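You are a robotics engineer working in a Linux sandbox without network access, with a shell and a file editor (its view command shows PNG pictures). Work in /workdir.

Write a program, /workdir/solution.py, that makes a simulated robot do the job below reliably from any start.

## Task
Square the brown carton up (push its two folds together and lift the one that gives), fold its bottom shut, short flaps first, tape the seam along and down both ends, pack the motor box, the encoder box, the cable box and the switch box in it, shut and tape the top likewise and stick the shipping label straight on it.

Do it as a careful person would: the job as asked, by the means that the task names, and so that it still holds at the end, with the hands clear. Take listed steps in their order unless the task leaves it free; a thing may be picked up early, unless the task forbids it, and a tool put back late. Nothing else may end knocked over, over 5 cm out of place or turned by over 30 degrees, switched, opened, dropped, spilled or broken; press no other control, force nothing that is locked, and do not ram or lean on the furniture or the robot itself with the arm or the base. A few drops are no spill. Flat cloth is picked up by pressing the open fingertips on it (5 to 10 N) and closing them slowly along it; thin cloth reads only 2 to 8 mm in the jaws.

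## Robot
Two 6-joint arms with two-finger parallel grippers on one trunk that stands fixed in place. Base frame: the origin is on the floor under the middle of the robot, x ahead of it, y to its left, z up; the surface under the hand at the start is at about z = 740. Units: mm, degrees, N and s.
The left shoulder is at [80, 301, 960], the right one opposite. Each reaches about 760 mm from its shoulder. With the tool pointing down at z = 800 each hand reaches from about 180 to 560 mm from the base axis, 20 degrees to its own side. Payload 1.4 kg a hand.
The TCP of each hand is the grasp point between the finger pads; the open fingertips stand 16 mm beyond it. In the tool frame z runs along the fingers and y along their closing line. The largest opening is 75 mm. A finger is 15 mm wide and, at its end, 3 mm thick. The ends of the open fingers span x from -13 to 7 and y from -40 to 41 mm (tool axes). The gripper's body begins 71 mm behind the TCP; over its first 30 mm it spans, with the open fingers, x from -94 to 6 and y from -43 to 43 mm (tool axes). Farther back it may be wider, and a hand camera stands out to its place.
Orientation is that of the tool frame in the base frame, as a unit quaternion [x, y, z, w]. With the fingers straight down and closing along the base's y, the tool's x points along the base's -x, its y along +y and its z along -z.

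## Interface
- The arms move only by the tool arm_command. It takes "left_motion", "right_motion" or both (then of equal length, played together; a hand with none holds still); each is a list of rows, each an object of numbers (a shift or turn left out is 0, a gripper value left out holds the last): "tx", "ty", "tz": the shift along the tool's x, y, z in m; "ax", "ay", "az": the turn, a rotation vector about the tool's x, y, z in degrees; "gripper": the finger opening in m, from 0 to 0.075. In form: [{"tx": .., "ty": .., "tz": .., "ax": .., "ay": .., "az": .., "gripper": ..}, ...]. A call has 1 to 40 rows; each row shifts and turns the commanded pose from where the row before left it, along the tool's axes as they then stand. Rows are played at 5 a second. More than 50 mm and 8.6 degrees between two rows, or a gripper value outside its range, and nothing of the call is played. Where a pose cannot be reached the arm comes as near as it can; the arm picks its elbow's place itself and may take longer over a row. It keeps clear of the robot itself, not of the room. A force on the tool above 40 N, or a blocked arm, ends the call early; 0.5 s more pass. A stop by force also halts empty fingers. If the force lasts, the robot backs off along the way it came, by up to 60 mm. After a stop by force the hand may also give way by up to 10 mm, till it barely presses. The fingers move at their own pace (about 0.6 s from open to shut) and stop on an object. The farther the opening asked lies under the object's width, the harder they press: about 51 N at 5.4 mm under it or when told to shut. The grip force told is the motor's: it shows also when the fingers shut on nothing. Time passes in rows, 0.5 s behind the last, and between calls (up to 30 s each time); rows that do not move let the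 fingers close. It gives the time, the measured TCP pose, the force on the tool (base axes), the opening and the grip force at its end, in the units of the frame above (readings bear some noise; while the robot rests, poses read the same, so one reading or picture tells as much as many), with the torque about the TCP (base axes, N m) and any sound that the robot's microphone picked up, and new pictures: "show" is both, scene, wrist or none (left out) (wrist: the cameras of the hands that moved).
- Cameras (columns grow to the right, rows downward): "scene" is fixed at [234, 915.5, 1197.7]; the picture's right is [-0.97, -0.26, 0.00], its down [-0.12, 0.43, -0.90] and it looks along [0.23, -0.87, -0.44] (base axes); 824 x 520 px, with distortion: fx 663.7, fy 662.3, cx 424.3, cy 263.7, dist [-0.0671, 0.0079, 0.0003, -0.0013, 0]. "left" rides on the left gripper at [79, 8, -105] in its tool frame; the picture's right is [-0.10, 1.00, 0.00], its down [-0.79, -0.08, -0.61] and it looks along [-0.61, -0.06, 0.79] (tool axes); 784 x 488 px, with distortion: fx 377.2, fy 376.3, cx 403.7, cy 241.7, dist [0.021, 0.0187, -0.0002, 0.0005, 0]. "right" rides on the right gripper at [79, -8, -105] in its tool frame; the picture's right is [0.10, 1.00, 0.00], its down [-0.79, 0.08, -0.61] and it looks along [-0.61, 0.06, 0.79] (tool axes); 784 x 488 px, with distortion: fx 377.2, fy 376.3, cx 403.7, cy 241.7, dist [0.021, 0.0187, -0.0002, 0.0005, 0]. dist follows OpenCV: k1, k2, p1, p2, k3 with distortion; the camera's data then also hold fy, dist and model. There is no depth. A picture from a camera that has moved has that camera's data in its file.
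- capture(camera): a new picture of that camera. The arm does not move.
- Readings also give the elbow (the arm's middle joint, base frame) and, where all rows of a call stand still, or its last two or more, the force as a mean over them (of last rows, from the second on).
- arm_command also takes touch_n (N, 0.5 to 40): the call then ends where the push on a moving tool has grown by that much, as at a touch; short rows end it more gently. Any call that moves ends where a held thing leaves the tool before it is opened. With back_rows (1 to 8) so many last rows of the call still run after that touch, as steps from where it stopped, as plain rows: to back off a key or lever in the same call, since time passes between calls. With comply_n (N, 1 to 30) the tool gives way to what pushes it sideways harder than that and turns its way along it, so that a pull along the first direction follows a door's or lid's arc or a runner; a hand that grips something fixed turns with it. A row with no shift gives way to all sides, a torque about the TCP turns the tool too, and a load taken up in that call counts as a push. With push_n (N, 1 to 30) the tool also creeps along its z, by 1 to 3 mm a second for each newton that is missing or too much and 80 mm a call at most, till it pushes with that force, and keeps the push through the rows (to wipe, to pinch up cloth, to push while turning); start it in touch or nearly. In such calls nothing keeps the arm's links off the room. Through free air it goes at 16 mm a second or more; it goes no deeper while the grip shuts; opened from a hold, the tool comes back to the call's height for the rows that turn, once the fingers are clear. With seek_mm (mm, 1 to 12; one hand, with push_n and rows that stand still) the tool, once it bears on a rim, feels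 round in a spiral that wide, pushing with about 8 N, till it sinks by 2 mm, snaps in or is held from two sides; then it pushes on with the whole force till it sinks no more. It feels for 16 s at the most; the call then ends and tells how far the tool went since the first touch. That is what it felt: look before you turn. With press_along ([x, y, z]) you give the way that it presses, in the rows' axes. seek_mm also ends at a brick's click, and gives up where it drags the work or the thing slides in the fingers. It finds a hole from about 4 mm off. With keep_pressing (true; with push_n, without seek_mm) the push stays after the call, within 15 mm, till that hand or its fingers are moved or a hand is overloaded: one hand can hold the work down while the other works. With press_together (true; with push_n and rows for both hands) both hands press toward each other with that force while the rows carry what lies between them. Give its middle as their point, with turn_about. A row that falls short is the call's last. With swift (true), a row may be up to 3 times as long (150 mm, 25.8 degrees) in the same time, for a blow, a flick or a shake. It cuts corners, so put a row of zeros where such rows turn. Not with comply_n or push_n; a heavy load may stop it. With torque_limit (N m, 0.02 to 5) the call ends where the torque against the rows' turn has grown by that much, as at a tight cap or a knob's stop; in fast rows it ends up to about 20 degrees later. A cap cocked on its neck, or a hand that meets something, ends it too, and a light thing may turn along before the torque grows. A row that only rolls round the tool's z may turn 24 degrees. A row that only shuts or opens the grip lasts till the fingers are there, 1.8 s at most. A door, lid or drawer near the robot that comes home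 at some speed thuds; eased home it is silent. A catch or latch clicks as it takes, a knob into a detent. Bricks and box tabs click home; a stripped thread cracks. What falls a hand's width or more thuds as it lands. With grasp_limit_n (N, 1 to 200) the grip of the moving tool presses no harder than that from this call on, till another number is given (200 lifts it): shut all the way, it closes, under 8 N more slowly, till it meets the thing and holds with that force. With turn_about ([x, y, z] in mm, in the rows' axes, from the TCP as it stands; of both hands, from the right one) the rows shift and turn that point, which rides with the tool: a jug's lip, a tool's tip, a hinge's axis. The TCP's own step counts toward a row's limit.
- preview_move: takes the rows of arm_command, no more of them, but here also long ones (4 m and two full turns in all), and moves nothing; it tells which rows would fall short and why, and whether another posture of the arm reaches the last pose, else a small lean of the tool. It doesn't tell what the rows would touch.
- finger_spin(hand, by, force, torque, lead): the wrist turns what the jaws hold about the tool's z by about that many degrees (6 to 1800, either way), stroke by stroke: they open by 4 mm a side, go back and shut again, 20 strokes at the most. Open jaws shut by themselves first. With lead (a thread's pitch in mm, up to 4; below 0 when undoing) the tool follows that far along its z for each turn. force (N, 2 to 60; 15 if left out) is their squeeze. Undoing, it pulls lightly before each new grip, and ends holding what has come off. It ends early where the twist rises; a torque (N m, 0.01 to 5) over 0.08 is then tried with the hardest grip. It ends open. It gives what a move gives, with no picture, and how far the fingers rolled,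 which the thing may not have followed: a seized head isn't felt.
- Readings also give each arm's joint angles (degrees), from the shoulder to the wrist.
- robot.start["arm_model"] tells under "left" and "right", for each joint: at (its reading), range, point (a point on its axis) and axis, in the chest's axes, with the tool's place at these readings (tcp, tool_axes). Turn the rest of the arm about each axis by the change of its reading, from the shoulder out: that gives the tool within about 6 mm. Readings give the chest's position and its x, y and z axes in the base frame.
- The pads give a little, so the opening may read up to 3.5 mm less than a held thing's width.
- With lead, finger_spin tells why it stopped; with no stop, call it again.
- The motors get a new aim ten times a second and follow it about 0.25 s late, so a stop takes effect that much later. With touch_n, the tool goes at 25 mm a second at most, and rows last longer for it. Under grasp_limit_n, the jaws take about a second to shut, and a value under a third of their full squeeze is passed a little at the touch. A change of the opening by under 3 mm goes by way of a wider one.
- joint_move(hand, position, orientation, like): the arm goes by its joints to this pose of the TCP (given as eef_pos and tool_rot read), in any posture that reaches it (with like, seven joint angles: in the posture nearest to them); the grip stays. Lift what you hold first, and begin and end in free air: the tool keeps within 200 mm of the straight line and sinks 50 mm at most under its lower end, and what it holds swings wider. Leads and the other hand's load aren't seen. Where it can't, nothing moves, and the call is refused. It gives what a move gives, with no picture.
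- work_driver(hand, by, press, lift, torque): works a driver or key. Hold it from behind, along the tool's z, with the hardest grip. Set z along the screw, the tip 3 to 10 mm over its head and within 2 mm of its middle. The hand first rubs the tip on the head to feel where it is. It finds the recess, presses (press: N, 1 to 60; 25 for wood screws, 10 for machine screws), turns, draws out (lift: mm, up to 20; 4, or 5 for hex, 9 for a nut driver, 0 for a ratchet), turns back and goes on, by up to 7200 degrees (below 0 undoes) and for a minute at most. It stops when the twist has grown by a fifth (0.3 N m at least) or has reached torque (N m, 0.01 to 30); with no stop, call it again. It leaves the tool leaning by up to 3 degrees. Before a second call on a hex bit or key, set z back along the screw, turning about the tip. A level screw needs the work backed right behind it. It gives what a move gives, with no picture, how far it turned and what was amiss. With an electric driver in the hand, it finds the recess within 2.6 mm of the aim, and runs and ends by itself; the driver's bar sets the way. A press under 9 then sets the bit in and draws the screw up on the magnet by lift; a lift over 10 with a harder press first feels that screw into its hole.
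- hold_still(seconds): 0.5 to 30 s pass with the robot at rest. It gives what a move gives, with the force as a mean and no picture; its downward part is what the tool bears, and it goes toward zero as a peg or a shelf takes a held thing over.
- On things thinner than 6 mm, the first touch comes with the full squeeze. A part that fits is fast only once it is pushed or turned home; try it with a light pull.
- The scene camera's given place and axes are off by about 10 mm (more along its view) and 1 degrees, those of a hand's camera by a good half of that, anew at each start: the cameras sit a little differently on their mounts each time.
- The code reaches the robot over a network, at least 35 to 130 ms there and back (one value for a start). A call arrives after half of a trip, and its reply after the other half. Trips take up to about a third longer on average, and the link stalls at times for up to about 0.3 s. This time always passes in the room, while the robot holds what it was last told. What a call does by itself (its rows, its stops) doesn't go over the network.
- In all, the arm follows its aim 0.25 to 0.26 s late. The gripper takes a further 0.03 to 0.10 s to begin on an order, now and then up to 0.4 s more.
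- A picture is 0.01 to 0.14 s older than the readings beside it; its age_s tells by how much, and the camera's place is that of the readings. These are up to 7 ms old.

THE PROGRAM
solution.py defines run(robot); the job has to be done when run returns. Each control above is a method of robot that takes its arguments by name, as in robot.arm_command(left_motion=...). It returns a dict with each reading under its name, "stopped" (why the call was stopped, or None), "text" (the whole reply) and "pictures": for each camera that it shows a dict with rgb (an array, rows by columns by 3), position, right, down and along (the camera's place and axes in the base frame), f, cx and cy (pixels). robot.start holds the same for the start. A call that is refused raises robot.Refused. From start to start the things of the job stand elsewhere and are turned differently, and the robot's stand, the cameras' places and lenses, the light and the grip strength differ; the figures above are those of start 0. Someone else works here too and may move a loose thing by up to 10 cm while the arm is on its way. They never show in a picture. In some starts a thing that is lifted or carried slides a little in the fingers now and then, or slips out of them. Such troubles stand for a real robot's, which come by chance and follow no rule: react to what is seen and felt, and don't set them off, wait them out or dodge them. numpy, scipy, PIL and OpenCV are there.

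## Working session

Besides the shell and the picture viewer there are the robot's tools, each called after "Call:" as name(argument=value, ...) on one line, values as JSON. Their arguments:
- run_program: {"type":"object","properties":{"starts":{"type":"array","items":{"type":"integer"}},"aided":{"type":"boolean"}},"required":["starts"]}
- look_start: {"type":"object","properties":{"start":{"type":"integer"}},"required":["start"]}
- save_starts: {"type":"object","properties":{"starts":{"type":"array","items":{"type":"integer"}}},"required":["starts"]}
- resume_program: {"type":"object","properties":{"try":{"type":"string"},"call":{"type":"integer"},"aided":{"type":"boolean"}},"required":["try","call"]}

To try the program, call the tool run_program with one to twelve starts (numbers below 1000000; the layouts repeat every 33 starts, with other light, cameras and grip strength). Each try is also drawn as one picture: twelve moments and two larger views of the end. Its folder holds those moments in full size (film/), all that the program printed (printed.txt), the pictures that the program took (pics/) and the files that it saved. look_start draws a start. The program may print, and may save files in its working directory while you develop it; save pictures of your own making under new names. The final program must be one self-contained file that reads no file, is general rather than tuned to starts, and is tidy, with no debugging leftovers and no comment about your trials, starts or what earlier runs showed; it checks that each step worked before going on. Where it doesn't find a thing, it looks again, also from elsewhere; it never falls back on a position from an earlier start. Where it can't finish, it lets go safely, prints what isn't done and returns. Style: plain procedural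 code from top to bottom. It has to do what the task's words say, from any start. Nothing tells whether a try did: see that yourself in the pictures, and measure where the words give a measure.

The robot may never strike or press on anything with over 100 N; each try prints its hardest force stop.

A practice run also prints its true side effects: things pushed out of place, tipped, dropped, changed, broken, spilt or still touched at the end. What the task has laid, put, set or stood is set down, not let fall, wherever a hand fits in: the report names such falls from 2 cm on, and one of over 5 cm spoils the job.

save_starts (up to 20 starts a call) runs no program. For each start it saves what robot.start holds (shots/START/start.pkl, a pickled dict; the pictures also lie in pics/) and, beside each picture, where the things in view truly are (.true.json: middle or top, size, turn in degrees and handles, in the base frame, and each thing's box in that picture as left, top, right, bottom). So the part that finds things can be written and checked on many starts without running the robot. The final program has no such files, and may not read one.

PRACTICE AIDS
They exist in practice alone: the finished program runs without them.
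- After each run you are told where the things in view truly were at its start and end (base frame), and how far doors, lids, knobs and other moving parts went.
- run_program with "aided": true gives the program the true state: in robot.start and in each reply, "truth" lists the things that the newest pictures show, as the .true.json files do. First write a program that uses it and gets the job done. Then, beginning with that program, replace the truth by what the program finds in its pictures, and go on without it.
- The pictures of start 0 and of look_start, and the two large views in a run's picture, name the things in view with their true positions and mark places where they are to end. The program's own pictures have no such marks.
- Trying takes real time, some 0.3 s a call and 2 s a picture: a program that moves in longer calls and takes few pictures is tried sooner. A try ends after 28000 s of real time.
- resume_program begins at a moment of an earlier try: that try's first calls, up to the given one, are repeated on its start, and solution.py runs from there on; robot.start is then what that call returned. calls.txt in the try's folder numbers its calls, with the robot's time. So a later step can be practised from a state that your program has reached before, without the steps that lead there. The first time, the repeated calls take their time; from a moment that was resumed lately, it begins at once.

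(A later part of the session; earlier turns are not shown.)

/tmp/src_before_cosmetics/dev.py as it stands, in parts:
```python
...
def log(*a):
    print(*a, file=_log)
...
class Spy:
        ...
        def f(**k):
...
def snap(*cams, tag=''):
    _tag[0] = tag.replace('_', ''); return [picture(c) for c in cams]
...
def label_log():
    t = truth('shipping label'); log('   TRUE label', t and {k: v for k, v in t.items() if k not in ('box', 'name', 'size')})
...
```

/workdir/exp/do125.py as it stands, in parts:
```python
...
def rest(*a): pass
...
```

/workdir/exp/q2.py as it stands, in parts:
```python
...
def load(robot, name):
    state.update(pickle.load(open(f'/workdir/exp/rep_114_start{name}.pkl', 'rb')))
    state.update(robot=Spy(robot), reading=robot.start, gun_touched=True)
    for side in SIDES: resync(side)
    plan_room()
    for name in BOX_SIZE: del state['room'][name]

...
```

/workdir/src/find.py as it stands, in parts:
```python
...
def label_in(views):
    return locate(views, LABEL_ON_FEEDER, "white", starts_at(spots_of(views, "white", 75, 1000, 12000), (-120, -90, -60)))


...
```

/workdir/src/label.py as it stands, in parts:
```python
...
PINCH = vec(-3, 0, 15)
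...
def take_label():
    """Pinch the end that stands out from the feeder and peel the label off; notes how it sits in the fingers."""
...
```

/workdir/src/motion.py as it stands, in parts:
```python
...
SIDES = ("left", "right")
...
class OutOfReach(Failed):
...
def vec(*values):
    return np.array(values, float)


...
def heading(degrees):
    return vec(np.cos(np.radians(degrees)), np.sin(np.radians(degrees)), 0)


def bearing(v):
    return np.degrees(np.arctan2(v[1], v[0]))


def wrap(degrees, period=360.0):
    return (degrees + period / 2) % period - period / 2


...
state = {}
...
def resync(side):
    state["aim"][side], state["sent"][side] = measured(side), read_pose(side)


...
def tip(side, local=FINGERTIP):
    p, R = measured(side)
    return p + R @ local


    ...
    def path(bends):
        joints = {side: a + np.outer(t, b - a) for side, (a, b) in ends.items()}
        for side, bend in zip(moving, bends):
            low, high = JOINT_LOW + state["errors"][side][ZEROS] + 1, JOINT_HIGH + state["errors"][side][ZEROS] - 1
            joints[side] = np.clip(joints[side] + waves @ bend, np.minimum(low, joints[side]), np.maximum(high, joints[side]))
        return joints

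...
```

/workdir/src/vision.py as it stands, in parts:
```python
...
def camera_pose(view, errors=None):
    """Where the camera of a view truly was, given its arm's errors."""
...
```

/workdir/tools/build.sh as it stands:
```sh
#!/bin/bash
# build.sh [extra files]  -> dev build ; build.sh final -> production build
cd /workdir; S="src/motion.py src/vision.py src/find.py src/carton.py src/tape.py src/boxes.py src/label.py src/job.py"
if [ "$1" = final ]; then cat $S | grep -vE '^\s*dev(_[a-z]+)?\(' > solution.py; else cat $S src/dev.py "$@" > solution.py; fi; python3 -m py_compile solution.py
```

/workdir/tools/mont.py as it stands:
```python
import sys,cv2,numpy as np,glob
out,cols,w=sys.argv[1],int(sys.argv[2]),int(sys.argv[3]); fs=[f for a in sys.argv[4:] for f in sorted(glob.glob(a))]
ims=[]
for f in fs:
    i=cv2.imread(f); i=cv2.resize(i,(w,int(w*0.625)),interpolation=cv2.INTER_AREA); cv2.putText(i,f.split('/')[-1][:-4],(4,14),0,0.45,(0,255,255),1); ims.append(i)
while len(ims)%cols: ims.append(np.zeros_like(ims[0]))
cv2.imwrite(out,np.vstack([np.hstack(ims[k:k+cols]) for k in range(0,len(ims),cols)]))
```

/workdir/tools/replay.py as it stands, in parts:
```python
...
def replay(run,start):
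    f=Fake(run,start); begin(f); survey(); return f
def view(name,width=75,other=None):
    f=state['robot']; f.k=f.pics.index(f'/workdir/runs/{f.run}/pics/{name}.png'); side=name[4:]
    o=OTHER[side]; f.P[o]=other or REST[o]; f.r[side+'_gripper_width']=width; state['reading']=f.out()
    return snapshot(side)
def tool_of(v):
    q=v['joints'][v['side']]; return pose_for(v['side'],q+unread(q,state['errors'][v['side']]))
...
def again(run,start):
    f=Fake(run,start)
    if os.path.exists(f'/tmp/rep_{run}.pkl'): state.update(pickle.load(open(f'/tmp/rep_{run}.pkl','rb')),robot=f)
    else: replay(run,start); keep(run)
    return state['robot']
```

```bash
cd /workdir/runs/116_start121 && cut -c1-230 log.txt; python3 ../../tools/mont.py /tmp/m.png 4 400 s00*scene.png
```

```text
snap s001_first_scene call 1
   TRUE c[325.0, 19.0, 872.0] yaw-90.0 tilt89 babo=0 frbo=0 lebo=92 leto=-0 lewa=88 ribo=92 rito=0
#2 t=262.5 slide L[412.4 174.3 902.6] e[ 0.7  1.1 -0. ] F[1.9 0.  0. ] w0.0 R[ 405.6 -151.5  900.3] e[ 2.9 -3.1  0.6] F[ 2.2 -1.  -1.7] w0.0 
#3 t=264.5 slide L[412.9 144.4 902.4] e[  2.7  20.1 -10.1] F[-2.8  6.4 -1.1] w0.0 R[ 402.4 -122.6  898.2] e[  6.8 -24.6 -14. ] F[-0.6 -4.9 -0.7] w0.0 
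snap s002_step_scene call 4
   TRUE c[325.0, 14.0, 873.0] yaw-90.0 tilt89 babo=0 bato=1 frbo=0 frto=-0 lebo=92 leto=-0 lewa=88 ribo=92 rito=0
   NOTE apart 253.41 252
#5 t=266.0 slide L[381.5 137.8 903.1] e[  0.5  19.8 -10.9] F[3.1 6.5 1.9] w0.0 R[ 426.7 -126.6  894.1] e[  6.7 -24.1 -14. ] F[-3.  -5.  -0.2] w0.0 
snap s003_part_scene call 6
   TRUE c[315.0, -4.0, 872.0] yaw-81.0 tilt89 babo=0 bato=-0 frbo=0 lebo=92 leto=-0 lewa=88 ribo=92 rito=0
#7 t=267.6 slide L[351.4 124.1 903. ] e[ -7.2  20.4 -15. ] F[-0.8  6.9  0.9] w0.0 R[ 455.7 -124.1  894.1] e[ 14.5 -25.5 -10.7] F[-4.5 -6.9 -0.1] w0.0 
snap s004_part_scene call 8
   TRUE c[304.0, -30.0, 872.0] yaw-75.0 tilt89 babo=0 bato=-1 frbo=0 lebo=92 leto=-0 lewa=92 ribo=92 rito=0
#9 t=269.1 slide L[322.3 101.8 902.7] e[-17.4  21.1 -22.5] F[-4.9  8.8  4.5] w0.0 R[ 485.1 -119.6  893.7] e[ 23.1 -31.2 -10.6] F[-3.8 -6.8 -0.2] w0.0 
snap s005_part_scene call 10
   TRUE c[294.0, -57.0, 872.0] yaw-69.0 tilt89 babo=0 bato=-2 frbo=0 lebo=92 leto=-0 lewa=92 ribo=92 rito=1
#11 t=270.6 slide L[305.9  71.4 902.6] e[-16.4  20.6 -29.8] F[-2.7  6.4 -1. ] w0.0 R[497.7 -92.8 901.1] e[ 16.6 -19.6  -4.2] F[-5.1 -4.9 -0.4] w0.0 
snap s006_part_scene call 12
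   TRUE c[280.0, -94.0, 872.0] yaw-65.0 tilt88 babo=0 bato=-2 frbo=0 frto=-4 lebo=92 leto=-0 lewa=92 ribo=92 rito=1
snap s007_slid_scene call 13
   TRUE c[280.0, -94.0, 872.0] yaw-65.0 tilt88 babo=0 bato=-2 frbo=0 frto=-4 lebo=92 leto=-0 lewa=92 ribo=92 rito=1
   NOTE slid 237.72
#14 t=272.4 slide L[277.7  80.4 903.5] e[ 2.8 -1.8  0.9] F[ 2.2 -1.9 -0.2] w0.0 R[ 530.5 -109.8  900.8] e[ 0.9 -2.1  1.1] F[ 5.3 -1.2  0.6] w0.0 
snap s008_step_scene call 15
   TRUE c[272.0, -98.0, 869.0] yaw-65.0 tilt87 babo=0 bato=-2 frbo=0 frto=-2 lebo=92 leto=-0 lewa=91 ribo=92 rito=1
```

View /tmp/m.png

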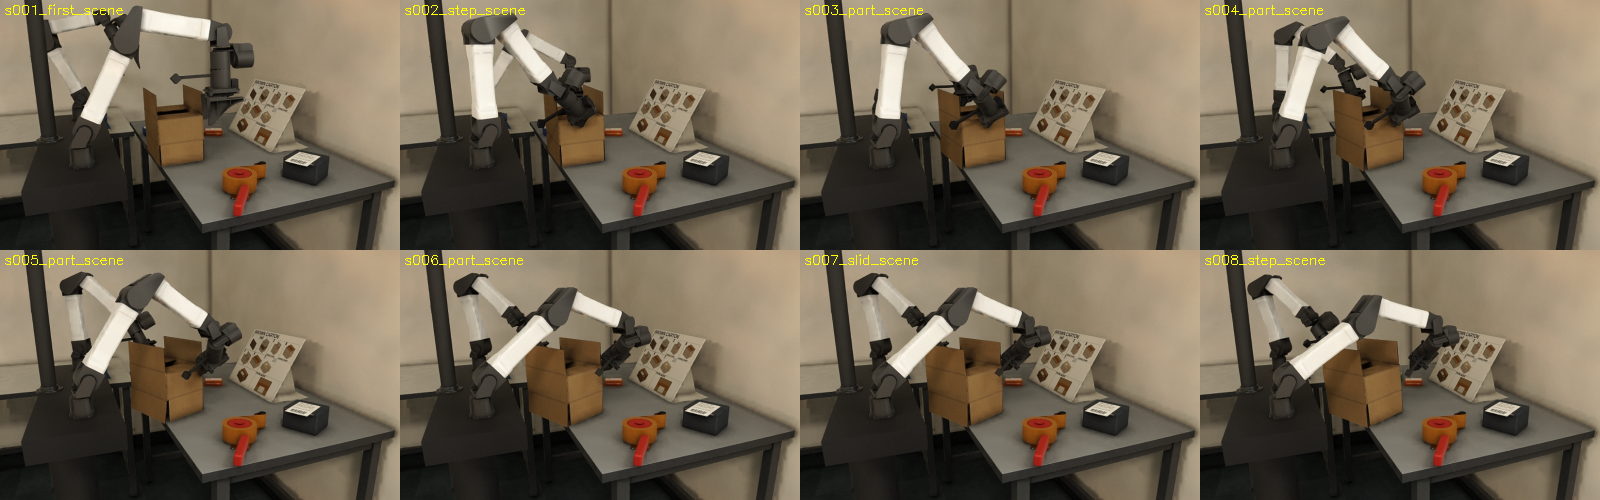

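Call:
save_starts(starts=[114,116,117,118,119,120,123,124])

```text
shots/114: start.pkl, pics/000_scene.true.json, pics/000_right.true.json, pics/000_left.true.json
shots/116: start.pkl, pics/000_scene.true.json, pics/000_right.true.json, pics/000_left.true.json
shots/117: start.pkl, pics/000_scene.true.json, pics/000_right.true.json, pics/000_left.true.json
shots/118: start.pkl, pics/000_scene.true.json, pics/000_right.true.json, pics/000_left.true.json
shots/119: start.pkl, pics/000_scene.true.json, pics/000_right.true.json, pics/000_left.true.json
shots/120: start.pkl, pics/000_scene.true.json, pics/000_right.true.json, pics/000_left.true.json
shots/123: start.pkl, pics/000_scene.true.json, pics/000_right.true.json, pics/000_left.true.json
shots/124: start.pkl, pics/000_scene.true.json, pics/000_right.true.json, pics/000_left.true.json
```

```bash
cd /workdir && nproc && cat > /tmp/a.py <<'EOF'
import sys
exec(open('/workdir/tools/replay.py').read())
s=int(sys.argv[1]); f=again(f'114_start{s}',s)
TR={114:(689,-316,-117),115:(661,-305,-95),116:(546,-375,-71),117:(660,-328,-120),118:(629,-349,-78),119:(739,-400,-112),120:(629,-349,-78),121:(738,-399,-62),122:(659,-389,-107),123:(627,-343,-68),124:(641,-307,-121),125:(677,-350,-103)}
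t=vec(*TR[s]); fw=heading(t[2]+90)
def err(p): d=vec(*(p[:2]-t[:2]),0); return f'along {d@fw:.1f} side {d@heading(t[2]):.1f} yaw {wrap(p[2]-t[2],180):.1f}'
o=f"{s} survey {err(vec(*state['label'][0][:2],state['label'][1]))}"
T=state['table'].reshape(74,140); e=[160+10*np.argmax(T[:,(y+700)//10]) for y in range(-350,451,10)]; o+=f' edge {np.percentile(e,(50,75))}'
if s not in (115,121):
    names=[os.path.basename(p)[:-4] for p in f.pics if 'right' in p]
    for n in names[{122:-5,125:-8}.get(s,-3):][:1]:
        v=view(n); pl=label_in([v]); c=camera_pose(v)[0]; o+=f' | {n} {err(pl) if pl is not None else None} elev {np.degrees(np.arctan2(c[2]-815,np.linalg.norm(c[:2]-t[:2]))):.0f}'
        n2=names[names.index(n)+1]; p,R=tool_of(view(n2,0)); o+=f' tilt {np.degrees(np.arccos(-R[2,2])):.0f} skew {wrap(bearing(R[:,2])-t[2]-90):.0f}'
print(o)
EOF
sleep 3; printf '%s\n' 114 115 116 117 118 119 120 121 122 123 124 125 | OMP_NUM_THREADS=1 xargs -P 6 -n1 python3 /tmp/a.py 2>&1 | tail -20; cp /tmp/rep_*.pkl exp/
```

```text
2
115 survey along -1.2 side -0.4 yaw 0.5 edge [280. 280.]
118 survey along -0.6 side -1.9 yaw 1.4 edge [190. 200.] | 516_right along -3.0 side 0.7 yaw -0.4 elev 45 tilt 54 skew 0
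121 survey along -3.0 side -0.9 yaw -0.1 edge [330. 330.]
119 survey along 1.8 side 2.9 yaw -0.2 edge [330. 330.] | 500_right along -0.2 side 3.9 yaw -0.3 elev 30 tilt 54 skew -12
116 survey along -1.2 side 2.4 yaw 0.0 edge [170. 200.] | 524_right along -3.5 side 2.6 yaw -0.0 elev 54 tilt 54 skew -0
120 survey along -0.4 side -1.0 yaw 0.8 edge [240. 240.] | 516_right None elev 46 tilt 66 skew 21
114 survey along -1.0 side 1.7 yaw -0.0 edge [180. 190.] | 491_right along -5.3 side 5.7 yaw -0.1 elev 29 tilt 66 skew -0
117 survey along -1.3 side 0.3 yaw -0.2 edge [230. 240.] | 506_right along -1.2 side 2.9 yaw -0.4 elev 38 tilt 66 skew -0
122 survey along -1.3 side -4.0 yaw 1.5 edge [190. 200.] | 506_right along -5.1 side -0.4 yaw 0.9 elev 38 tilt 54 skew -11
125 survey along -0.8 side 0.6 yaw 0.5 edge [240. 280.] | 489_right along -5.4 side 3.6 yaw -0.1 elev 28 tilt 54 skew -12
123 survey along -5.0 side -4.0 yaw 1.0 edge [170. 190.] | 534_right along -6.7 side -5.1 yaw -0.4 elev 44 tilt 66 skew -1
124 survey along -3.8 side 1.0 yaw 0.9 edge [160. 180.] | 504_right along -4.3 side 4.6 yaw 0.4 elev 37 tilt 66 skew 0
```

```bash
cd /workdir && cat > exp/q3.py <<'EOF'

SHOW = None
def which(robot):
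    for s in range(114, 126):
        r = pickle.load(open(f'/workdir/shots/{s}/start.pkl', 'rb'))
        if np.allclose(r['pictures']['scene']['position'], robot.start['pictures']['scene']['position'], atol=0.2): return s
def run(robot):
    s = which(robot); globals()['S'] = s
    state.update(pickle.load(open(f'/workdir/exp/rep_114_start{s}.pkl', 'rb')))
    state.update(robot=Spy(robot), reading=robot.start)
    for side in SIDES: resync(side)
    exec(open('/workdir/exp/dolabel.py').read(), globals())
EOF
cat > exp/dolabel.py <<'EOF'
LABEL_BITE = 15 + {114: -6, 115: -6, 116: -8, 117: 10, 118: 8, 119: -8, 120: 12, 121: 6, 123: -4, 124: 10}.get(S, 0)
log('BITE', LABEL_BITE)
rest()
_move, _grip, _swing = move, grip, swing
def see(tag): snap('right', tag=tag); label_log(); log('   TIP', tip('right', PINCH))
def move(**k): _move(**k); see('move')
def grip(*a, **k): _grip(*a, **k); see('grip')
try: take_label()
except Failed as e: log('FAILED', e)
log('EST', state['label'])
EOF
tools/build.sh exp/q3.py
```

```text
(no output)
```

Call:
run_program(starts=[114,116,117,118,119,120,122,125], aided=true)

```text
start 114: the program ran to its end; ended at 20 s after 15 calls; force stops 0; side effects: spares label is still touched; picture: runs/118_start114/film.png
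truly, at the start (base frame, mm): brown carton middle [417.0, 80.0, 742.0], turned -96.0 degrees; motor box middle [267.0, 330.0, 760.0], turned 105.0 degrees; brown carton inside top [372.0, 84.0, 828.0], turned -96.0 degrees; encoder box middle [370.0, 295.0, 757.0], turned 80.0 degrees; cable box middle [698.0, 312.0, 754.0], turned -172.0 degrees; switch box middle [468.0, 389.0, 755.0], turned 143.0 degrees; shipping label middle [689.0, -316.0, 815.0], turned -117.0 degrees; brown carton back bottom flap middle [307.0, -81.0, 752.0], turned to 0.0 degrees (shut 90.0, open 0.0); brown carton right bottom flap middle [308.0, -116.0, 745.0], turned to -0.0 degrees (shut 90.0, open 0.0); brown carton left bottom flap middle [331.0, 123.0, 749.0], turned to 0.0 degrees (shut 90.0, open 0.0); brown carton front bottom flap middle [323.0, 89.0, 742.0], turned to 0.0 degrees (shut 90.0, open 0.0); brown carton back wall middle [400.0, -90.0, 752.0], turned to 178.0 degrees (shut 90.0, open 0.0); brown carton left wall middle [420.0, 114.0, 749.0], turned to 2.0 degrees (shut 90.0, open 0.0); brown carton back top flap middle [494.0, -99.0, 752.0], turned to 0.0 degrees (shut 90.0, open 0.0); brown carton left top flap middle [510.0, 106.0, 749.0], turned to 0.0 degrees (shut 90.0, open 0.0); tennis ball middle [281.0, 508.0, 777.0], turned -83.0 degrees
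truly, at the end (base frame, mm): brown carton middle [417.0, 80.0, 742.0], turned -96.0 degrees; motor box middle [267.0, 330.0, 760.0], turned 105.0 degrees; brown carton inside top [372.0, 84.0, 828.0], turned -96.0 degrees; encoder box middle [370.0, 295.0, 757.0], turned 80.0 degrees; cable box middle [698.0, 312.0, 754.0], turned -172.0 degrees; switch box middle [468.0, 389.0, 755.0], turned 143.0 degrees; shipping label middle [637.0, -291.0, 883.0], turned -117.0 degrees; label feeder middle [712.0, -328.0, 777.0], turned -117.0 degrees; red tape gun middle [370.0, -309.0, 769.0], turned 16.0 degrees; brown carton back top flap middle [494.0, -99.0, 752.0], turned to 0.0 degrees (shut 90.0, open 0.0); brown carton back wall middle [400.0, -90.0, 752.0], turned to 178.0 degrees (shut 90.0, open 0.0); leaflet middle [733.0, 1.0, 873.0], turned -87.0 degrees; tennis ball middle [281.0, 508.0, 777.0], turned -83.0 degrees; white dish middle [281.0, 508.0, 751.0], turned -83.0 degrees; brown carton left bottom flap middle [331.0, 123.0, 749.0], turned to 0.0 degrees (shut 90.0, open 0.0); brown carton right bottom flap middle [308.0, -116.0, 745.0], turned to -0.0 degrees (shut 90.0, open 0.0)
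truly, parts that move: brown carton back bottom flap turns from 90 (shut) to 0 (open) degrees: 0 at the start, 0 to 0 on the way, 0 at the end; brown carton right bottom flap turns from 90 (shut) to 0 (open) degrees: -0 at the start, -0 to -0 on the way, -0 at the end; brown carton left bottom flap turns from 90 (shut) to 0 (open) degrees: 0 at the start, 0 to 0 on the way, 0 at the end; brown carton front bottom flap turns from 90 (shut) to 0 (open) degrees: 0 at the start, 0 to 0 on the way, 0 at the end; brown carton back wall turns from 90 (shut) to 0 (open) degrees: 178 at the start, 178 to 178 on the way, 178 at the end; brown carton left wall turns from 90 (shut) to 0 (open) degrees: 2 at the start, 2 to 2 on the way, 2 at the end; brown carton back top flap turns from 90 (shut) to 0 (open) degrees: 0 at the start, 0 to 0 on the way, 0 at the end; brown carton left top flap turns from 90 (shut) to 0 (open) degrees: 0 at the start, 0 to 0 on the way, 0 at the end

start 116: the program ran to its end; ended at 17 s after 15 calls; force stops 0; side effects: spares label is still touched; picture: runs/118_start116/film.png
truly, at the start (base frame, mm): brown carton middle [270.0, 43.0, 742.0], turned -78.0 degrees; motor box middle [288.0, 220.0, 760.0], turned 5.0 degrees; brown carton inside top [226.0, 34.0, 828.0], turned -78.0 degrees; encoder box middle [421.0, 314.0, 757.0], turned -60.0 degrees; cable box middle [481.0, 41.0, 754.0], turned -8.0 degrees; switch box middle [537.0, 201.0, 755.0], turned 78.0 degrees; shipping label middle [546.0, -375.0, 815.0], turned -71.0 degrees; brown carton back wall middle [304.0, -124.0, 752.0], turned to 178.0 degrees (shut 90.0, open 0.0); brown carton back bottom flap middle [212.0, -143.0, 752.0], turned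 to 0.0 degrees (shut 90.0, open 0.0); brown carton left wall middle [263.0, 77.0, 749.0], turned to 2.0 degrees (shut 90.0, open 0.0); brown carton front bottom flap middle [178.0, 24.0, 742.0], turned to 0.0 degrees (shut 90.0, open 0.0); brown carton left bottom flap middle [175.0, 59.0, 749.0], turned to 0.0 degrees (shut 90.0, open 0.0); brown carton right wall middle [311.0, -158.0, 745.0], turned to 2.0 degrees (shut 90.0, open 0.0); brown carton back top flap middle [396.0, -105.0, 752.0], turned to 0.0 degrees (shut 90.0, open 0.0); brown carton front top flap middle [362.0, 61.0, 742.0], turned to 0.0 degrees (shut 90.0, open 0.0); brown carton right bottom flap middle [223.0, -176.0, 745.0], turned to -0.0 degrees (shut 90.0, open 0.0)
truly, at the end (base frame, mm): brown carton middle [270.0, 43.0, 742.0], turned -78.0 degrees; motor box middle [288.0, 220.0, 760.0], turned 5.0 degrees; brown carton inside top [226.0, 34.0, 828.0], turned -78.0 degrees; encoder box middle [421.0, 314.0, 757.0], turned -60.0 degrees; cable box middle [481.0, 41.0, 754.0], turned -8.0 degrees; switch box middle [537.0, 201.0, 755.0], turned 78.0 degrees; shipping label middle [481.0, -393.0, 873.0], turned -72.0 degrees; red tape gun middle [304.0, -402.0, 769.0], turned 17.0 degrees; label feeder middle [570.0, -366.0, 777.0], turned -71.0 degrees; tennis ball middle [279.0, 375.0, 777.0], turned -99.0 degrees; white dish middle [279.0, 375.0, 751.0], turned -99.0 degrees; brown carton right top flap middle [399.0, -140.0, 745.0], turned to -0.0 degrees (shut 90.0, open 0.0); brown carton right wall middle [311.0, -158.0, 745.0], turned to 2.0 degrees (shut 90.0, open 0.0); brown carton back top flap middle [396.0, -105.0, 752.0], turned to 0.0 degrees (shut 90.0, open 0.0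); brown carton back wall middle [304.0, -124.0, 752.0], turned to 178.0 degrees (shut 90.0, open 0.0); brown carton right bottom flap middle [223.0, -176.0, 745.0], turned to -0.0 degrees (shut 90.0, open 0.0)
truly, parts that move: brown carton back wall turns from 90 (shut) to 0 (open) degrees: 178 at the start, 178 to 178 on the way, 178 at the end; brown carton back bottom flap turns from 90 (shut) to 0 (open) degrees: 0 at the start, 0 to 0 on the way, 0 at the end; brown carton left wall turns from 90 (shut) to 0 (open) degrees: 2 at the start, 2 to 2 on the way, 2 at the end; brown carton front bottom flap turns from 90 (shut) to 0 (open) degrees: 0 at the start, 0 to 0 on the way, 0 at the end; brown carton left bottom flap turns from 90 (shut) to 0 (open) degrees: 0 at the start, 0 to 0 on the way, 0 at the end; brown carton right wall turns from 90 (shut) to 0 (open) degrees: 2 at the start, 2 to 2 on the way, 2 at the end; brown carton back top flap turns from 90 (shut) to 0 (open) degrees: 0 at the start, 0 to 0 on the way, 0 at the end; brown carton front top flap turns from 90 (shut) to 0 (open) degrees: 0 at the start, 0 to 0 on the way, 0 at the end

start 117: the program ran to its end; ended at 20 s after 15 calls; force stops 0; side effects: spares label is still touched; picture: runs/118_start117/film.png
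truly, at the start (base frame, mm): brown carton middle [361.0, -2.0, 742.0], turned -60.0 degrees; motor box middle [443.0, 234.0, 760.0], turned -151.0 degrees; brown carton inside top [323.0, -24.0, 828.0], turned -60.0 degrees; encoder box middle [590.0, 137.0, 757.0], turned 171.0 degrees; cable box middle [601.0, 227.0, 754.0], turned -19.0 degrees; switch box middle [641.0, 449.0, 755.0], turned -29.0 degrees; shipping label middle [660.0, -328.0, 815.0], turned -120.0 degrees; brown carton back bottom flap middle [364.0, -196.0, 752.0], turned to 0.0 degrees (shut 90.0, open 0.0); brown carton front bottom flap middle [280.0, -49.0, 742.0], turned to 0.0 degrees (shut 90.0, open 0.0); brown carton left bottom flap middle [266.0, -16.0, 749.0], turned to 0.0 degrees (shut 90.0, open 0.0); brown carton back wall middle [446.0, -150.0, 752.0], turned to 178.0 degrees (shut 90.0, open 0.0); brown carton right bottom flap middle [385.0, -225.0, 745.0], turned to -0.0 degrees (shut 90.0, open 0.0); brown carton left wall middle [344.0, 28.0, 749.0], turned to 2.0 degrees (shut 90.0, open 0.0); tennis ball middle [461.0, 443.0, 777.0], turned -79.0 degrees; brown carton back top flap middle [527.0, -104.0, 752.0], turned to 0.0 degrees (shut 90.0, open 0.0); brown carton front top flap middle [443.0, 44.0, 742.0], turned to 0.0 degrees (shut 90.0, open 0.0)
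truly, at the end (base frame, mm): brown carton middle [361.0, -2.0, 742.0], turned -60.0 degrees; motor box middle [443.0, 234.0, 760.0], turned -151.0 degrees; brown carton inside top [323.0, -24.0, 828.0], turned -60.0 degrees; encoder box middle [590.0, 137.0, 757.0], turned 171.0 degrees; cable box middle [601.0, 227.0, 754.0], turned -19.0 degrees; switch box middle [641.0, 449.0, 755.0], turned -29.0 degrees; shipping label middle [610.0, -302.0, 889.0], turned -121.0 degrees; label feeder middle [683.0, -341.0, 777.0], turned -121.0 degrees; red tape gun middle [414.0, -372.0, 769.0], turned 14.0 degrees; brown carton right top flap middle [541.0, -136.0, 745.0], turned to -0.0 degrees (shut 90.0, open 0.0); brown carton back top flap middle [527.0, -104.0, 752.0], turned to 0.0 degrees (shut 90.0, open 0.0); brown carton back wall middle [446.0, -150.0, 752.0], turned to 178.0 degrees (shut 90.0, open 0.0); brown carton right bottom flap middle [385.0, -225.0, 745.0], turned to -0.0 degrees (shut 90.0, open 0.0); brown carton back bottom flap middle [364.0, -196.0, 752.0], turned to 0.0 degrees (shut 90.0, open 0.0); tennis ball middle [461.0, 443.0, 777.0], turned -79.0 degrees; leaflet middle [811.0, -14.0, 873.0], turned -91.0 degrees
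truly, parts that move: brown carton back bottom flap turns from 90 (shut) to 0 (open) degrees: 0 at the start, 0 to 0 on the way, 0 at the end; brown carton front bottom flap turns from 90 (shut) to 0 (open) degrees: 0 at the start, 0 to 0 on the way, 0 at the end; brown carton left bottom flap turns from 90 (shut) to 0 (open) degrees: 0 at the start, 0 to 0 on the way, 0 at the end; brown carton back wall turns from 90 (shut) to 0 (open) degrees: 178 at the start, 178 to 178 on the way, 178 at the end; brown carton right bottom flap turns from 90 (shut) to 0 (open) degrees: -0 at the start, -0 to -0 on the way, -0 at the end; brown carton left wall turns from 90 (shut) to 0 (open) degrees: 2 at the start, 2 to 2 on the way, 2 at the end; brown carton back top flap turns from 90 (shut) to 0 (open) degrees: 0 at the start, 0 to 0 on the way, 0 at the end; brown carton front top flap turns from 90 (shut) to 0 (open) degrees: 0 at the start, 0 to 0 on the way, 0 at the end

start 118: the program ran to its end; ended at 19 s after 15 calls; force stops 0; side effects: spares label is still touched; picture: runs/118_start118/film.png
truly, at the start (base frame, mm): brown carton middle [358.0, 5.0, 742.0], turned -90.0 degrees; motor box middle [221.0, 200.0, 760.0], turned -45.0 degrees; brown carton inside top [313.0, 5.0, 828.0], turned -90.0 degrees; encoder box middle [467.0, 250.0, 757.0], turned 100.0 degrees; cable box middle [523.0, 363.0, 754.0], turned -163.0 degrees; switch box middle [254.0, 326.0, 755.0], turned -60.0 degrees; shipping label middle [629.0, -349.0, 815.0], turned -78.0 degrees; brown carton back wall middle [357.0, -165.0, 752.0], turned to 178.0 degrees (shut 90.0, open 0.0); brown carton back bottom flap middle [264.0, -164.0, 752.0],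 turned to 0.0 degrees (shut 90.0, open 0.0); brown carton right wall middle [357.0, -200.0, 745.0], turned to 2.0 degrees (shut 90.0, open 0.0); brown carton right bottom flap middle [267.0, -199.0, 745.0], turned to -0.0 degrees (shut 90.0, open 0.0); brown carton front bottom flap middle [264.0, 6.0, 742.0], turned to 0.0 degrees (shut 90.0, open 0.0); brown carton back top flap middle [451.0, -165.0, 752.0], turned to 0.0 degrees (shut 90.0, open 0.0); brown carton left wall middle [358.0, 41.0, 749.0], turned to 2.0 degrees (shut 90.0, open 0.0); brown carton left bottom flap middle [268.0, 41.0, 749.0], turned to 0.0 degrees (shut 90.0, open 0.0); brown carton front top flap middle [452.0, 5.0, 742.0], turned to 0.0 degrees (shut 90.0, open 0.0)
truly, at the end (base frame, mm): brown carton middle [358.0, 5.0, 742.0], turned -90.0 degrees; motor box middle [221.0, 200.0, 760.0], turned -45.0 degrees; brown carton inside top [313.0, 5.0, 828.0], turned -90.0 degrees; encoder box middle [467.0, 250.0, 757.0], turned 100.0 degrees; cable box middle [523.0, 363.0, 754.0], turned -163.0 degrees; switch box middle [254.0, 326.0, 755.0], turned -60.0 degrees; shipping label middle [568.0, -359.0, 888.0], turned -78.0 degrees; label feeder middle [654.0, -343.0, 777.0], turned -78.0 degrees; red tape gun middle [362.0, -362.0, 769.0], turned 0.0 degrees; brown carton back top flap middle [451.0, -165.0, 752.0], turned to 0.0 degrees (shut 90.0, open 0.0); brown carton right wall middle [357.0, -200.0, 745.0], turned to 2.0 degrees (shut 90.0, open 0.0); tennis ball middle [293.0, 484.0, 777.0], turned -115.0 degrees; brown carton back wall middle [357.0, -165.0, 752.0], turned to 178.0 degrees (shut 90.0, open 0.0); white dish middle [293.0, 484.0, 751.0], turned -115.0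 degrees; brown carton right bottom flap middle [267.0, -199.0, 745.0], turned to -0.0 degrees (shut 90.0, open 0.0); brown carton back bottom flap middle [264.0, -164.0, 752.0], turned to 0.0 degrees (shut 90.0, open 0.0)
truly, parts that move: brown carton back wall turns from 90 (shut) to 0 (open) degrees: 178 at the start, 178 to 178 on the way, 178 at the end; brown carton back bottom flap turns from 90 (shut) to 0 (open) degrees: 0 at the start, 0 to 0 on the way, 0 at the end; brown carton right wall turns from 90 (shut) to 0 (open) degrees: 2 at the start, 2 to 2 on the way, 2 at the end; brown carton right bottom flap turns from 90 (shut) to 0 (open) degrees: -0 at the start, -0 to -0 on the way, -0 at the end; brown carton front bottom flap turns from 90 (shut) to 0 (open) degrees: 0 at the start, 0 to 0 on the way, 0 at the end; brown carton back top flap turns from 90 (shut) to 0 (open) degrees: 0 at the start, 0 to 0 on the way, 0 at the end; brown carton left wall turns from 90 (shut) to 0 (open) degrees: 2 at the start, 2 to 2 on the way, 2 at the end; brown carton left bottom flap turns from 90 (shut) to 0 (open) degrees: 0 at the start, 0 to 0 on the way, 0 at the end

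start 119: the program ran to its end; ended at 18 s after 15 calls; force stops 0; side effects: spares label is still touched; picture: runs/118_start119/film.png
truly, at the start (base frame, mm): brown carton middle [487.0, 9.0, 742.0], turned -81.0 degrees; motor box middle [364.0, 247.0, 760.0], turned 96.0 degrees; brown carton inside top [443.0, 2.0, 828.0], turned -81.0 degrees; encoder box middle [668.0, 386.0, 757.0], turned -119.0 degrees; cable box middle [640.0, 262.0, 754.0], turned -174.0 degrees; switch box middle [460.0, 190.0, 755.0], turned 19.0 degrees; shipping label middle [739.0, -400.0, 815.0], turned -112.0 degrees; brown carton back bottom flap middle [420.0, -174.0, 752.0], turned to 0.0 degrees (shut 90.0, open 0.0); blue shorts middle [126.0, 593.0, 766.0], its own corners (two of the hem, then the upper outer ends) [[176.0, 578.0, 741.0], [94.0, 547.0, 741.0], [83.0, 605.0, 761.0], [91.0, 624.0, 741.0]], the middle of its top edge [44.0, 573.0, 759.0], 28% lying open; brown carton right bottom flap middle [429.0, -208.0, 745.0], turned to -0.0 degrees (shut 90.0, open 0.0); brown carton front bottom flap middle [394.0, -6.0, 742.0], turned to 0.0 degrees (shut 90.0, open 0.0); brown carton left bottom flap middle [392.0, 30.0, 749.0], turned to 0.0 degrees (shut 90.0, open 0.0); tennis ball middle [492.0, 500.0, 777.0], turned -117.0 degrees; brown carton back wall middle [512.0, -159.0, 752.0], turned to 178.0 degrees (shut 90.0, open 0.0); white dish middle [492.0, 500.0, 751.0], turned -117.0 degrees; brown carton right wall middle [518.0, -194.0, 745.0], turned to 2.0 degrees (shut 90.0, open 0.0)
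truly, at the end (base frame, mm): brown carton middle [487.0, 9.0, 742.0], turned -81.0 degrees; motor box middle [364.0, 247.0, 760.0], turned 96.0 degrees; brown carton inside top [443.0, 2.0, 828.0], turned -81.0 degrees; encoder box middle [668.0, 386.0, 757.0], turned -119.0 degrees; cable box middle [640.0, 262.0, 754.0], turned -174.0 degrees; switch box middle [460.0, 190.0, 755.0], turned 19.0 degrees; shipping label middle [678.0, -381.0, 873.0], turned -112.0 degrees; red tape gun middle [509.0, -411.0, 769.0], turned 8.0 degrees; label feeder middle [763.0, -410.0, 777.0], turned -112.0 degrees; brown carton right top flap middle [607.0, -180.0, 745.0], turned to -0.0 degrees (shut 90.0, open 0.0); brown carton right wall middle [518.0, -194.0, 745.0], turned to 2.0 degrees (shut 90.0, open 0.0); brown carton back top flap middle [605.0, -145.0, 752.0], turned to 0.0 degrees (shut 90.0, open 0.0); brown carton back wall middle [512.0, -159.0, 752.0], turned to 178.0 degrees (shut 90.0, open 0.0); brown carton right bottom flap middle [429.0, -208.0, 745.0], turned to -0.0 degrees (shut 90.0, open 0.0); brown carton back bottom flap middle [420.0, -174.0, 752.0], turned to 0.0 degrees (shut 90.0, open 0.0); tennis ball middle [492.0, 500.0, 777.0], turned -117.0 degrees
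truly, parts that move: brown carton back bottom flap turns from 90 (shut) to 0 (open) degrees: 0 at the start, 0 to 0 on the way, 0 at the end; brown carton right bottom flap turns from 90 (shut) to 0 (open) degrees: -0 at the start, -0 to -0 on the way, -0 at the end; brown carton front bottom flap turns from 90 (shut) to 0 (open) degrees: 0 at the start, 0 to 0 on the way, 0 at the end; brown carton left bottom flap turns from 90 (shut) to 0 (open) degrees: 0 at the start, 0 to 0 on the way, 0 at the end; brown carton back wall turns from 90 (shut) to 0 (open) degrees: 178 at the start, 178 to 178 on the way, 178 at the end; brown carton right wall turns from 90 (shut) to 0 (open) degrees: 2 at the start, 2 to 2 on the way, 2 at the end; brown carton right top flap turns from 90 (shut) to 0 (open) degrees: -0 at the start, -0 to -0 on the way, -0 at the end; brown carton back top flap turns from 90 (shut) to 0 (open) degrees: 0 at the start, 0 to 0 on the way, 0 at the end

start 120: the program ran to its end; ended at 20 s after 18 calls; force stops 0; side effects: spares label is still touched; picture: runs/118_start120/film.png
truly, at the start (base frame, mm): brown carton middle [467.0, 118.0, 742.0], turned -90.0 degrees; motor box middle [305.0, 279.0, 760.0], turned -170.0 degrees; brown carton inside top [422.0, 118.0, 828.0], turned -90.0 degrees; encoder box middle [437.0, 309.0, 757.0], turned -113.0 degrees; cable box middle [525.0, 335.0, 754.0], turned -89.0 degrees; switch box middle [614.0, 353.0, 755.0], turned -18.0 degrees; shipping label middle [629.0, -349.0, 815.0], turned -78.0 degrees; tennis ball middle [375.0, 482.0, 777.0], turned -88.0 degrees; brown carton back bottom flap middle [374.0, -52.0, 752.0], turned to 0.0 degrees (shut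 90.0, open 0.0); brown carton right bottom flap middle [378.0, -87.0, 745.0], turned to -0.0 degrees (shut 90.0, open 0.0); white dish middle [375.0, 482.0, 751.0], turned -88.0 degrees; brown carton front bottom flap middle [373.0, 118.0, 742.0], turned to 0.0 degrees (shut 90.0, open 0.0); brown carton back wall middle [468.0, -52.0, 752.0], turned to 178.0 degrees (shut 90.0, open 0.0); brown carton left bottom flap middle [377.0, 153.0, 749.0], turned to 0.0 degrees (shut 90.0, open 0.0); brown carton right wall middle [468.0, -87.0, 745.0], turned to 2.0 degrees (shut 90.0, open 0.0); brown carton left wall middle [467.0, 153.0, 749.0], turned to 2.0 degrees (shut 90.0, open 0.0)
truly, at the end (base frame, mm): brown carton middle [467.0, 118.0, 742.0], turned -90.0 degrees; motor box middle [305.0, 279.0, 760.0], turned -170.0 degrees; brown carton inside top [422.0, 118.0, 828.0], turned -90.0 degrees; encoder box middle [437.0, 309.0, 757.0], turned -113.0 degrees; cable box middle [525.0, 335.0, 754.0], turned -89.0 degrees; switch box middle [614.0, 353.0, 755.0], turned -18.0 degrees; shipping label middle [573.0, -370.0, 885.0], turned -75.0 degrees; label feeder middle [655.0, -344.0, 777.0], turned -77.0 degrees; red tape gun middle [399.0, -316.0, 769.0], turned 7.0 degrees; tennis ball middle [375.0, 482.0, 777.0], turned -88.0 degrees; brown carton right top flap middle [558.0, -86.0, 745.0], turned to -0.0 degrees (shut 90.0, open 0.0); brown carton right wall middle [468.0, -87.0, 745.0], turned to 2.0 degrees (shut 90.0, open 0.0); white dish middle [375.0, 482.0, 751.0], turned -88.0 degrees; brown carton left bottom flap middle [377.0, 153.0, 749.0], turned to 0.0 degrees (shut 90.0, open 0.0); brown carton back top flap middle [562.0, -51.0, 752.0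], turned to 0.0 degrees (shut 90.0, open 0.0); brown carton back wall middle [468.0, -52.0, 752.0], turned to 178.0 degrees (shut 90.0, open 0.0)
truly, parts that move: brown carton back bottom flap turns from 90 (shut) to 0 (open) degrees: 0 at the start, 0 to 0 on the way, 0 at the end; brown carton right bottom flap turns from 90 (shut) to 0 (open) degrees: -0 at the start, -0 to -0 on the way, -0 at the end; brown carton front bottom flap turns from 90 (shut) to 0 (open) degrees: 0 at the start, 0 to 0 on the way, 0 at the end; brown carton back wall turns from 90 (shut) to 0 (open) degrees: 178 at the start, 178 to 178 on the way, 178 at the end; brown carton left bottom flap turns from 90 (shut) to 0 (open) degrees: 0 at the start, 0 to 0 on the way, 0 at the end; brown carton right wall turns from 90 (shut) to 0 (open) degrees: 2 at the start, 2 to 2 on the way, 2 at the end; brown carton left wall turns from 90 (shut) to 0 (open) degrees: 2 at the start, 2 to 2 on the way, 2 at the end; brown carton right top flap turns from 90 (shut) to 0 (open) degrees: -0 at the start, -0 to -0 on the way, -0 at the end

start 122: the program ran to its end; ended at 19 s after 15 calls; force stops 0; side effects: spares label is still touched; picture: runs/118_start122/film.png
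truly, at the start (base frame, mm): brown carton middle [462.0, -75.0, 742.0], turned -129.0 degrees; motor box middle [296.0, 283.0, 760.0], turned -160.0 degrees; brown carton inside top [427.0, -47.0, 828.0], turned -129.0 degrees; encoder box middle [436.0, 169.0, 757.0], turned 157.0 degrees; cable box middle [413.0, 280.0, 754.0], turned 124.0 degrees; switch box middle [576.0, 335.0, 755.0], turned -81.0 degrees; shipping label middle [659.0, -389.0, 815.0], turned -107.0 degrees; brown carton back bottom flap middle [282.0, -147.0, 752.0], turned to 0.0 degrees (shut 90.0, open 0.0); brown carton right bottom flap middle [263.0, -177.0, 745.0], turned to -0.0 degrees (shut 90.0, open 0.0); brown carton back wall middle [354.0, -207.0, 752.0], turned to 178.0 degrees (shut 90.0, open 0.0); brown carton front bottom flap middle [389.0, -16.0, 742.0], turned to 0.0 degrees (shut 90.0, open 0.0); brown carton back top flap middle [427.0, -266.0, 752.0], turned to 0.0 degrees (shut 90.0, open 0.0); brown carton left bottom flap middle [415.0, 9.0, 749.0], turned to 0.0 degrees (shut 90.0, open 0.0); brown carton left wall middle [484.0, -48.0, 749.0], turned to 2.0 degrees (shut 90.0, open 0.0); brown carton front top flap middle [535.0, -135.0, 742.0], turned to 0.0 degrees (shut 90.0, open 0.0); brown carton left top flap middle [554.0, -105.0, 749.0], turned to 0.0 degrees (shut 90.0, open 0.0)
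truly, at the end (base frame, mm): brown carton middle [462.0, -75.0, 742.0], turned -129.0 degrees; motor box middle [296.0, 283.0, 760.0], turned -160.0 degrees; brown carton inside top [427.0, -47.0, 828.0], turned -129.0 degrees; encoder box middle [436.0, 169.0, 757.0], turned 157.0 degrees; cable box middle [413.0, 280.0, 754.0], turned 124.0 degrees; switch box middle [576.0, 335.0, 755.0], turned -81.0 degrees; shipping label middle [602.0, -368.0, 879.0], turned -112.0 degrees; label feeder middle [683.0, -396.0, 777.0], turned -107.0 degrees; red tape gun middle [430.0, -420.0, 769.0], turned 13.0 degrees; brown carton back top flap middle [427.0, -266.0, 752.0], turned to 0.0 degrees (shut 90.0, open 0.0); brown carton front top flap middle [535.0, -135.0, 742.0], turned to 0.0 degrees (shut 90.0, open 0.0); brown carton left top flap middle [554.0, -105.0, 749.0], turned to 0.0 degrees (shut 90.0, open 0.0); brown carton back wall middle [354.0, -207.0, 752.0], turned to 178.0 degrees (shut 90.0, open 0.0); tennis ball middle [398.0, 454.0, 777.0], turned -81.0 degrees; white dish middle [398.0, 454.0, 751.0], turned -81.0 degrees; brown carton left wall middle [484.0, -48.0, 749.0], turned to 2.0 degrees (shut 90.0, open 0.0)
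truly, parts that move: brown carton back bottom flap turns from 90 (shut) to 0 (open) degrees: 0 at the start, 0 to 0 on the way, 0 at the end; brown carton right bottom flap turns from 90 (shut) to 0 (open) degrees: -0 at the start, -0 to -0 on the way, -0 at the end; brown carton back wall turns from 90 (shut) to 0 (open) degrees: 178 at the start, 178 to 178 on the way, 178 at the end; brown carton front bottom flap turns from 90 (shut) to 0 (open) degrees: 0 at the start, 0 to 0 on the way, 0 at the end; brown carton back top flap turns from 90 (shut) to 0 (open) degrees: 0 at the start, 0 to 0 on the way, 0 at the end; brown carton left bottom flap turns from 90 (shut) to 0 (open) degrees: 0 at the start, 0 to 0 on the way, 0 at the end; brown carton left wall turns from 90 (shut) to 0 (open) degrees: 2 at the start, 2 to 2 on the way, 2 at the end; brown carton front top flap turns from 90 (shut) to 0 (open) degrees: 0 at the start, 0 to 0 on the way, 0 at the end

start 125: the program ran to its end; ended at 14 s after 11 calls; force stops 1, the hardest at 40 N; side effects: none; picture: runs/118_start125/film.png
truly, at the start (base frame, mm): brown carton middle [368.0, 60.0, 742.0], turned -84.0 degrees; motor box middle [414.0, 311.0, 760.0], turned 4.0 degrees; brown carton inside top [324.0, 56.0, 828.0], turned -84.0 degrees; encoder box middle [575.0, 245.0, 757.0], turned -40.0 degrees; cable box middle [546.0, 373.0, 754.0], turned -56.0 degrees; switch box middle [695.0, 241.0, 755.0], turned -117.0 degrees; shipping label middle [677.0, -350.0, 815.0], turned -103.0 degrees; brown carton back bottom flap middle [292.0, -118.0, 752.0], turned to 0.0 degrees (shut 90.0, open 0.0); brown carton left wall middle [365.0, 95.0, 749.0], turned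 to 2.0 degrees (shut 90.0, open 0.0); brown carton left bottom flap middle [275.0, 86.0, 749.0], turned to 0.0 degrees (shut 90.0, open 0.0); brown carton right bottom flap middle [299.0, -153.0, 745.0], turned to -0.0 degrees (shut 90.0, open 0.0); brown carton front bottom flap middle [275.0, 51.0, 742.0], turned to 0.0 degrees (shut 90.0, open 0.0); brown carton back wall middle [385.0, -109.0, 752.0], turned to 178.0 degrees (shut 90.0, open 0.0); brown carton right wall middle [389.0, -144.0, 745.0], turned to 2.0 degrees (shut 90.0, open 0.0); brown carton left top flap middle [454.0, 104.0, 749.0], turned to 0.0 degrees (shut 90.0, open 0.0); brown carton front top flap middle [462.0, 69.0, 742.0], turned to 0.0 degrees (shut 90.0, open 0.0)
truly, at the end (base frame, mm): brown carton middle [368.0, 60.0, 742.0], turned -84.0 degrees; motor box middle [414.0, 311.0, 760.0], turned 4.0 degrees; brown carton inside top [324.0, 56.0, 828.0], turned -84.0 degrees; encoder box middle [575.0, 245.0, 757.0], turned -40.0 degrees; cable box middle [546.0, 373.0, 754.0], turned -56.0 degrees; switch box middle [695.0, 241.0, 755.0], turned -117.0 degrees; shipping label middle [681.0, -350.0, 815.0], turned -103.0 degrees; label feeder middle [703.0, -356.0, 777.0], turned -103.0 degrees; red tape gun middle [452.0, -369.0, 769.0], turned 8.0 degrees; brown carton right top flap middle [478.0, -135.0, 745.0], turned to -0.0 degrees (shut 90.0, open 0.0); brown carton back top flap middle [479.0, -100.0, 752.0], turned to 0.0 degrees (shut 90.0, open 0.0); brown carton right wall middle [389.0, -144.0, 745.0], turned to 2.0 degrees (shut 90.0, open 0.0); brown carton back wall middle [385.0, -109.0, 752.0], turned to 178.0 degrees (shut 90.0, open 0.0); leaflet middle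 [842.0, -53.0, 873.0], turned -88.0 degrees; tennis ball middle [475.0, 510.0, 777.0], turned -122.0 degrees; brown carton left bottom flap middle [275.0, 86.0, 749.0], turned to 0.0 degrees (shut 90.0, open 0.0)
truly, parts that move: brown carton back bottom flap turns from 90 (shut) to 0 (open) degrees: 0 at the start, 0 to 0 on the way, 0 at the end; brown carton left wall turns from 90 (shut) to 0 (open) degrees: 2 at the start, 2 to 2 on the way, 2 at the end; brown carton left bottom flap turns from 90 (shut) to 0 (open) degrees: 0 at the start, 0 to 0 on the way, 0 at the end; brown carton right bottom flap turns from 90 (shut) to 0 (open) degrees: -0 at the start, -0 to -0 on the way, -0 at the end; brown carton front bottom flap turns from 90 (shut) to 0 (open) degrees: 0 at the start, 0 to 0 on the way, 0 at the end; brown carton back wall turns from 90 (shut) to 0 (open) degrees: 178 at the start, 178 to 178 on the way, 178 at the end; brown carton right wall turns from 90 (shut) to 0 (open) degrees: 2 at the start, 2 to 2 on the way, 2 at the end; brown carton left top flap turns from 90 (shut) to 0 (open) degrees: 0 at the start, 0 to 0 on the way, 0 at the end
```

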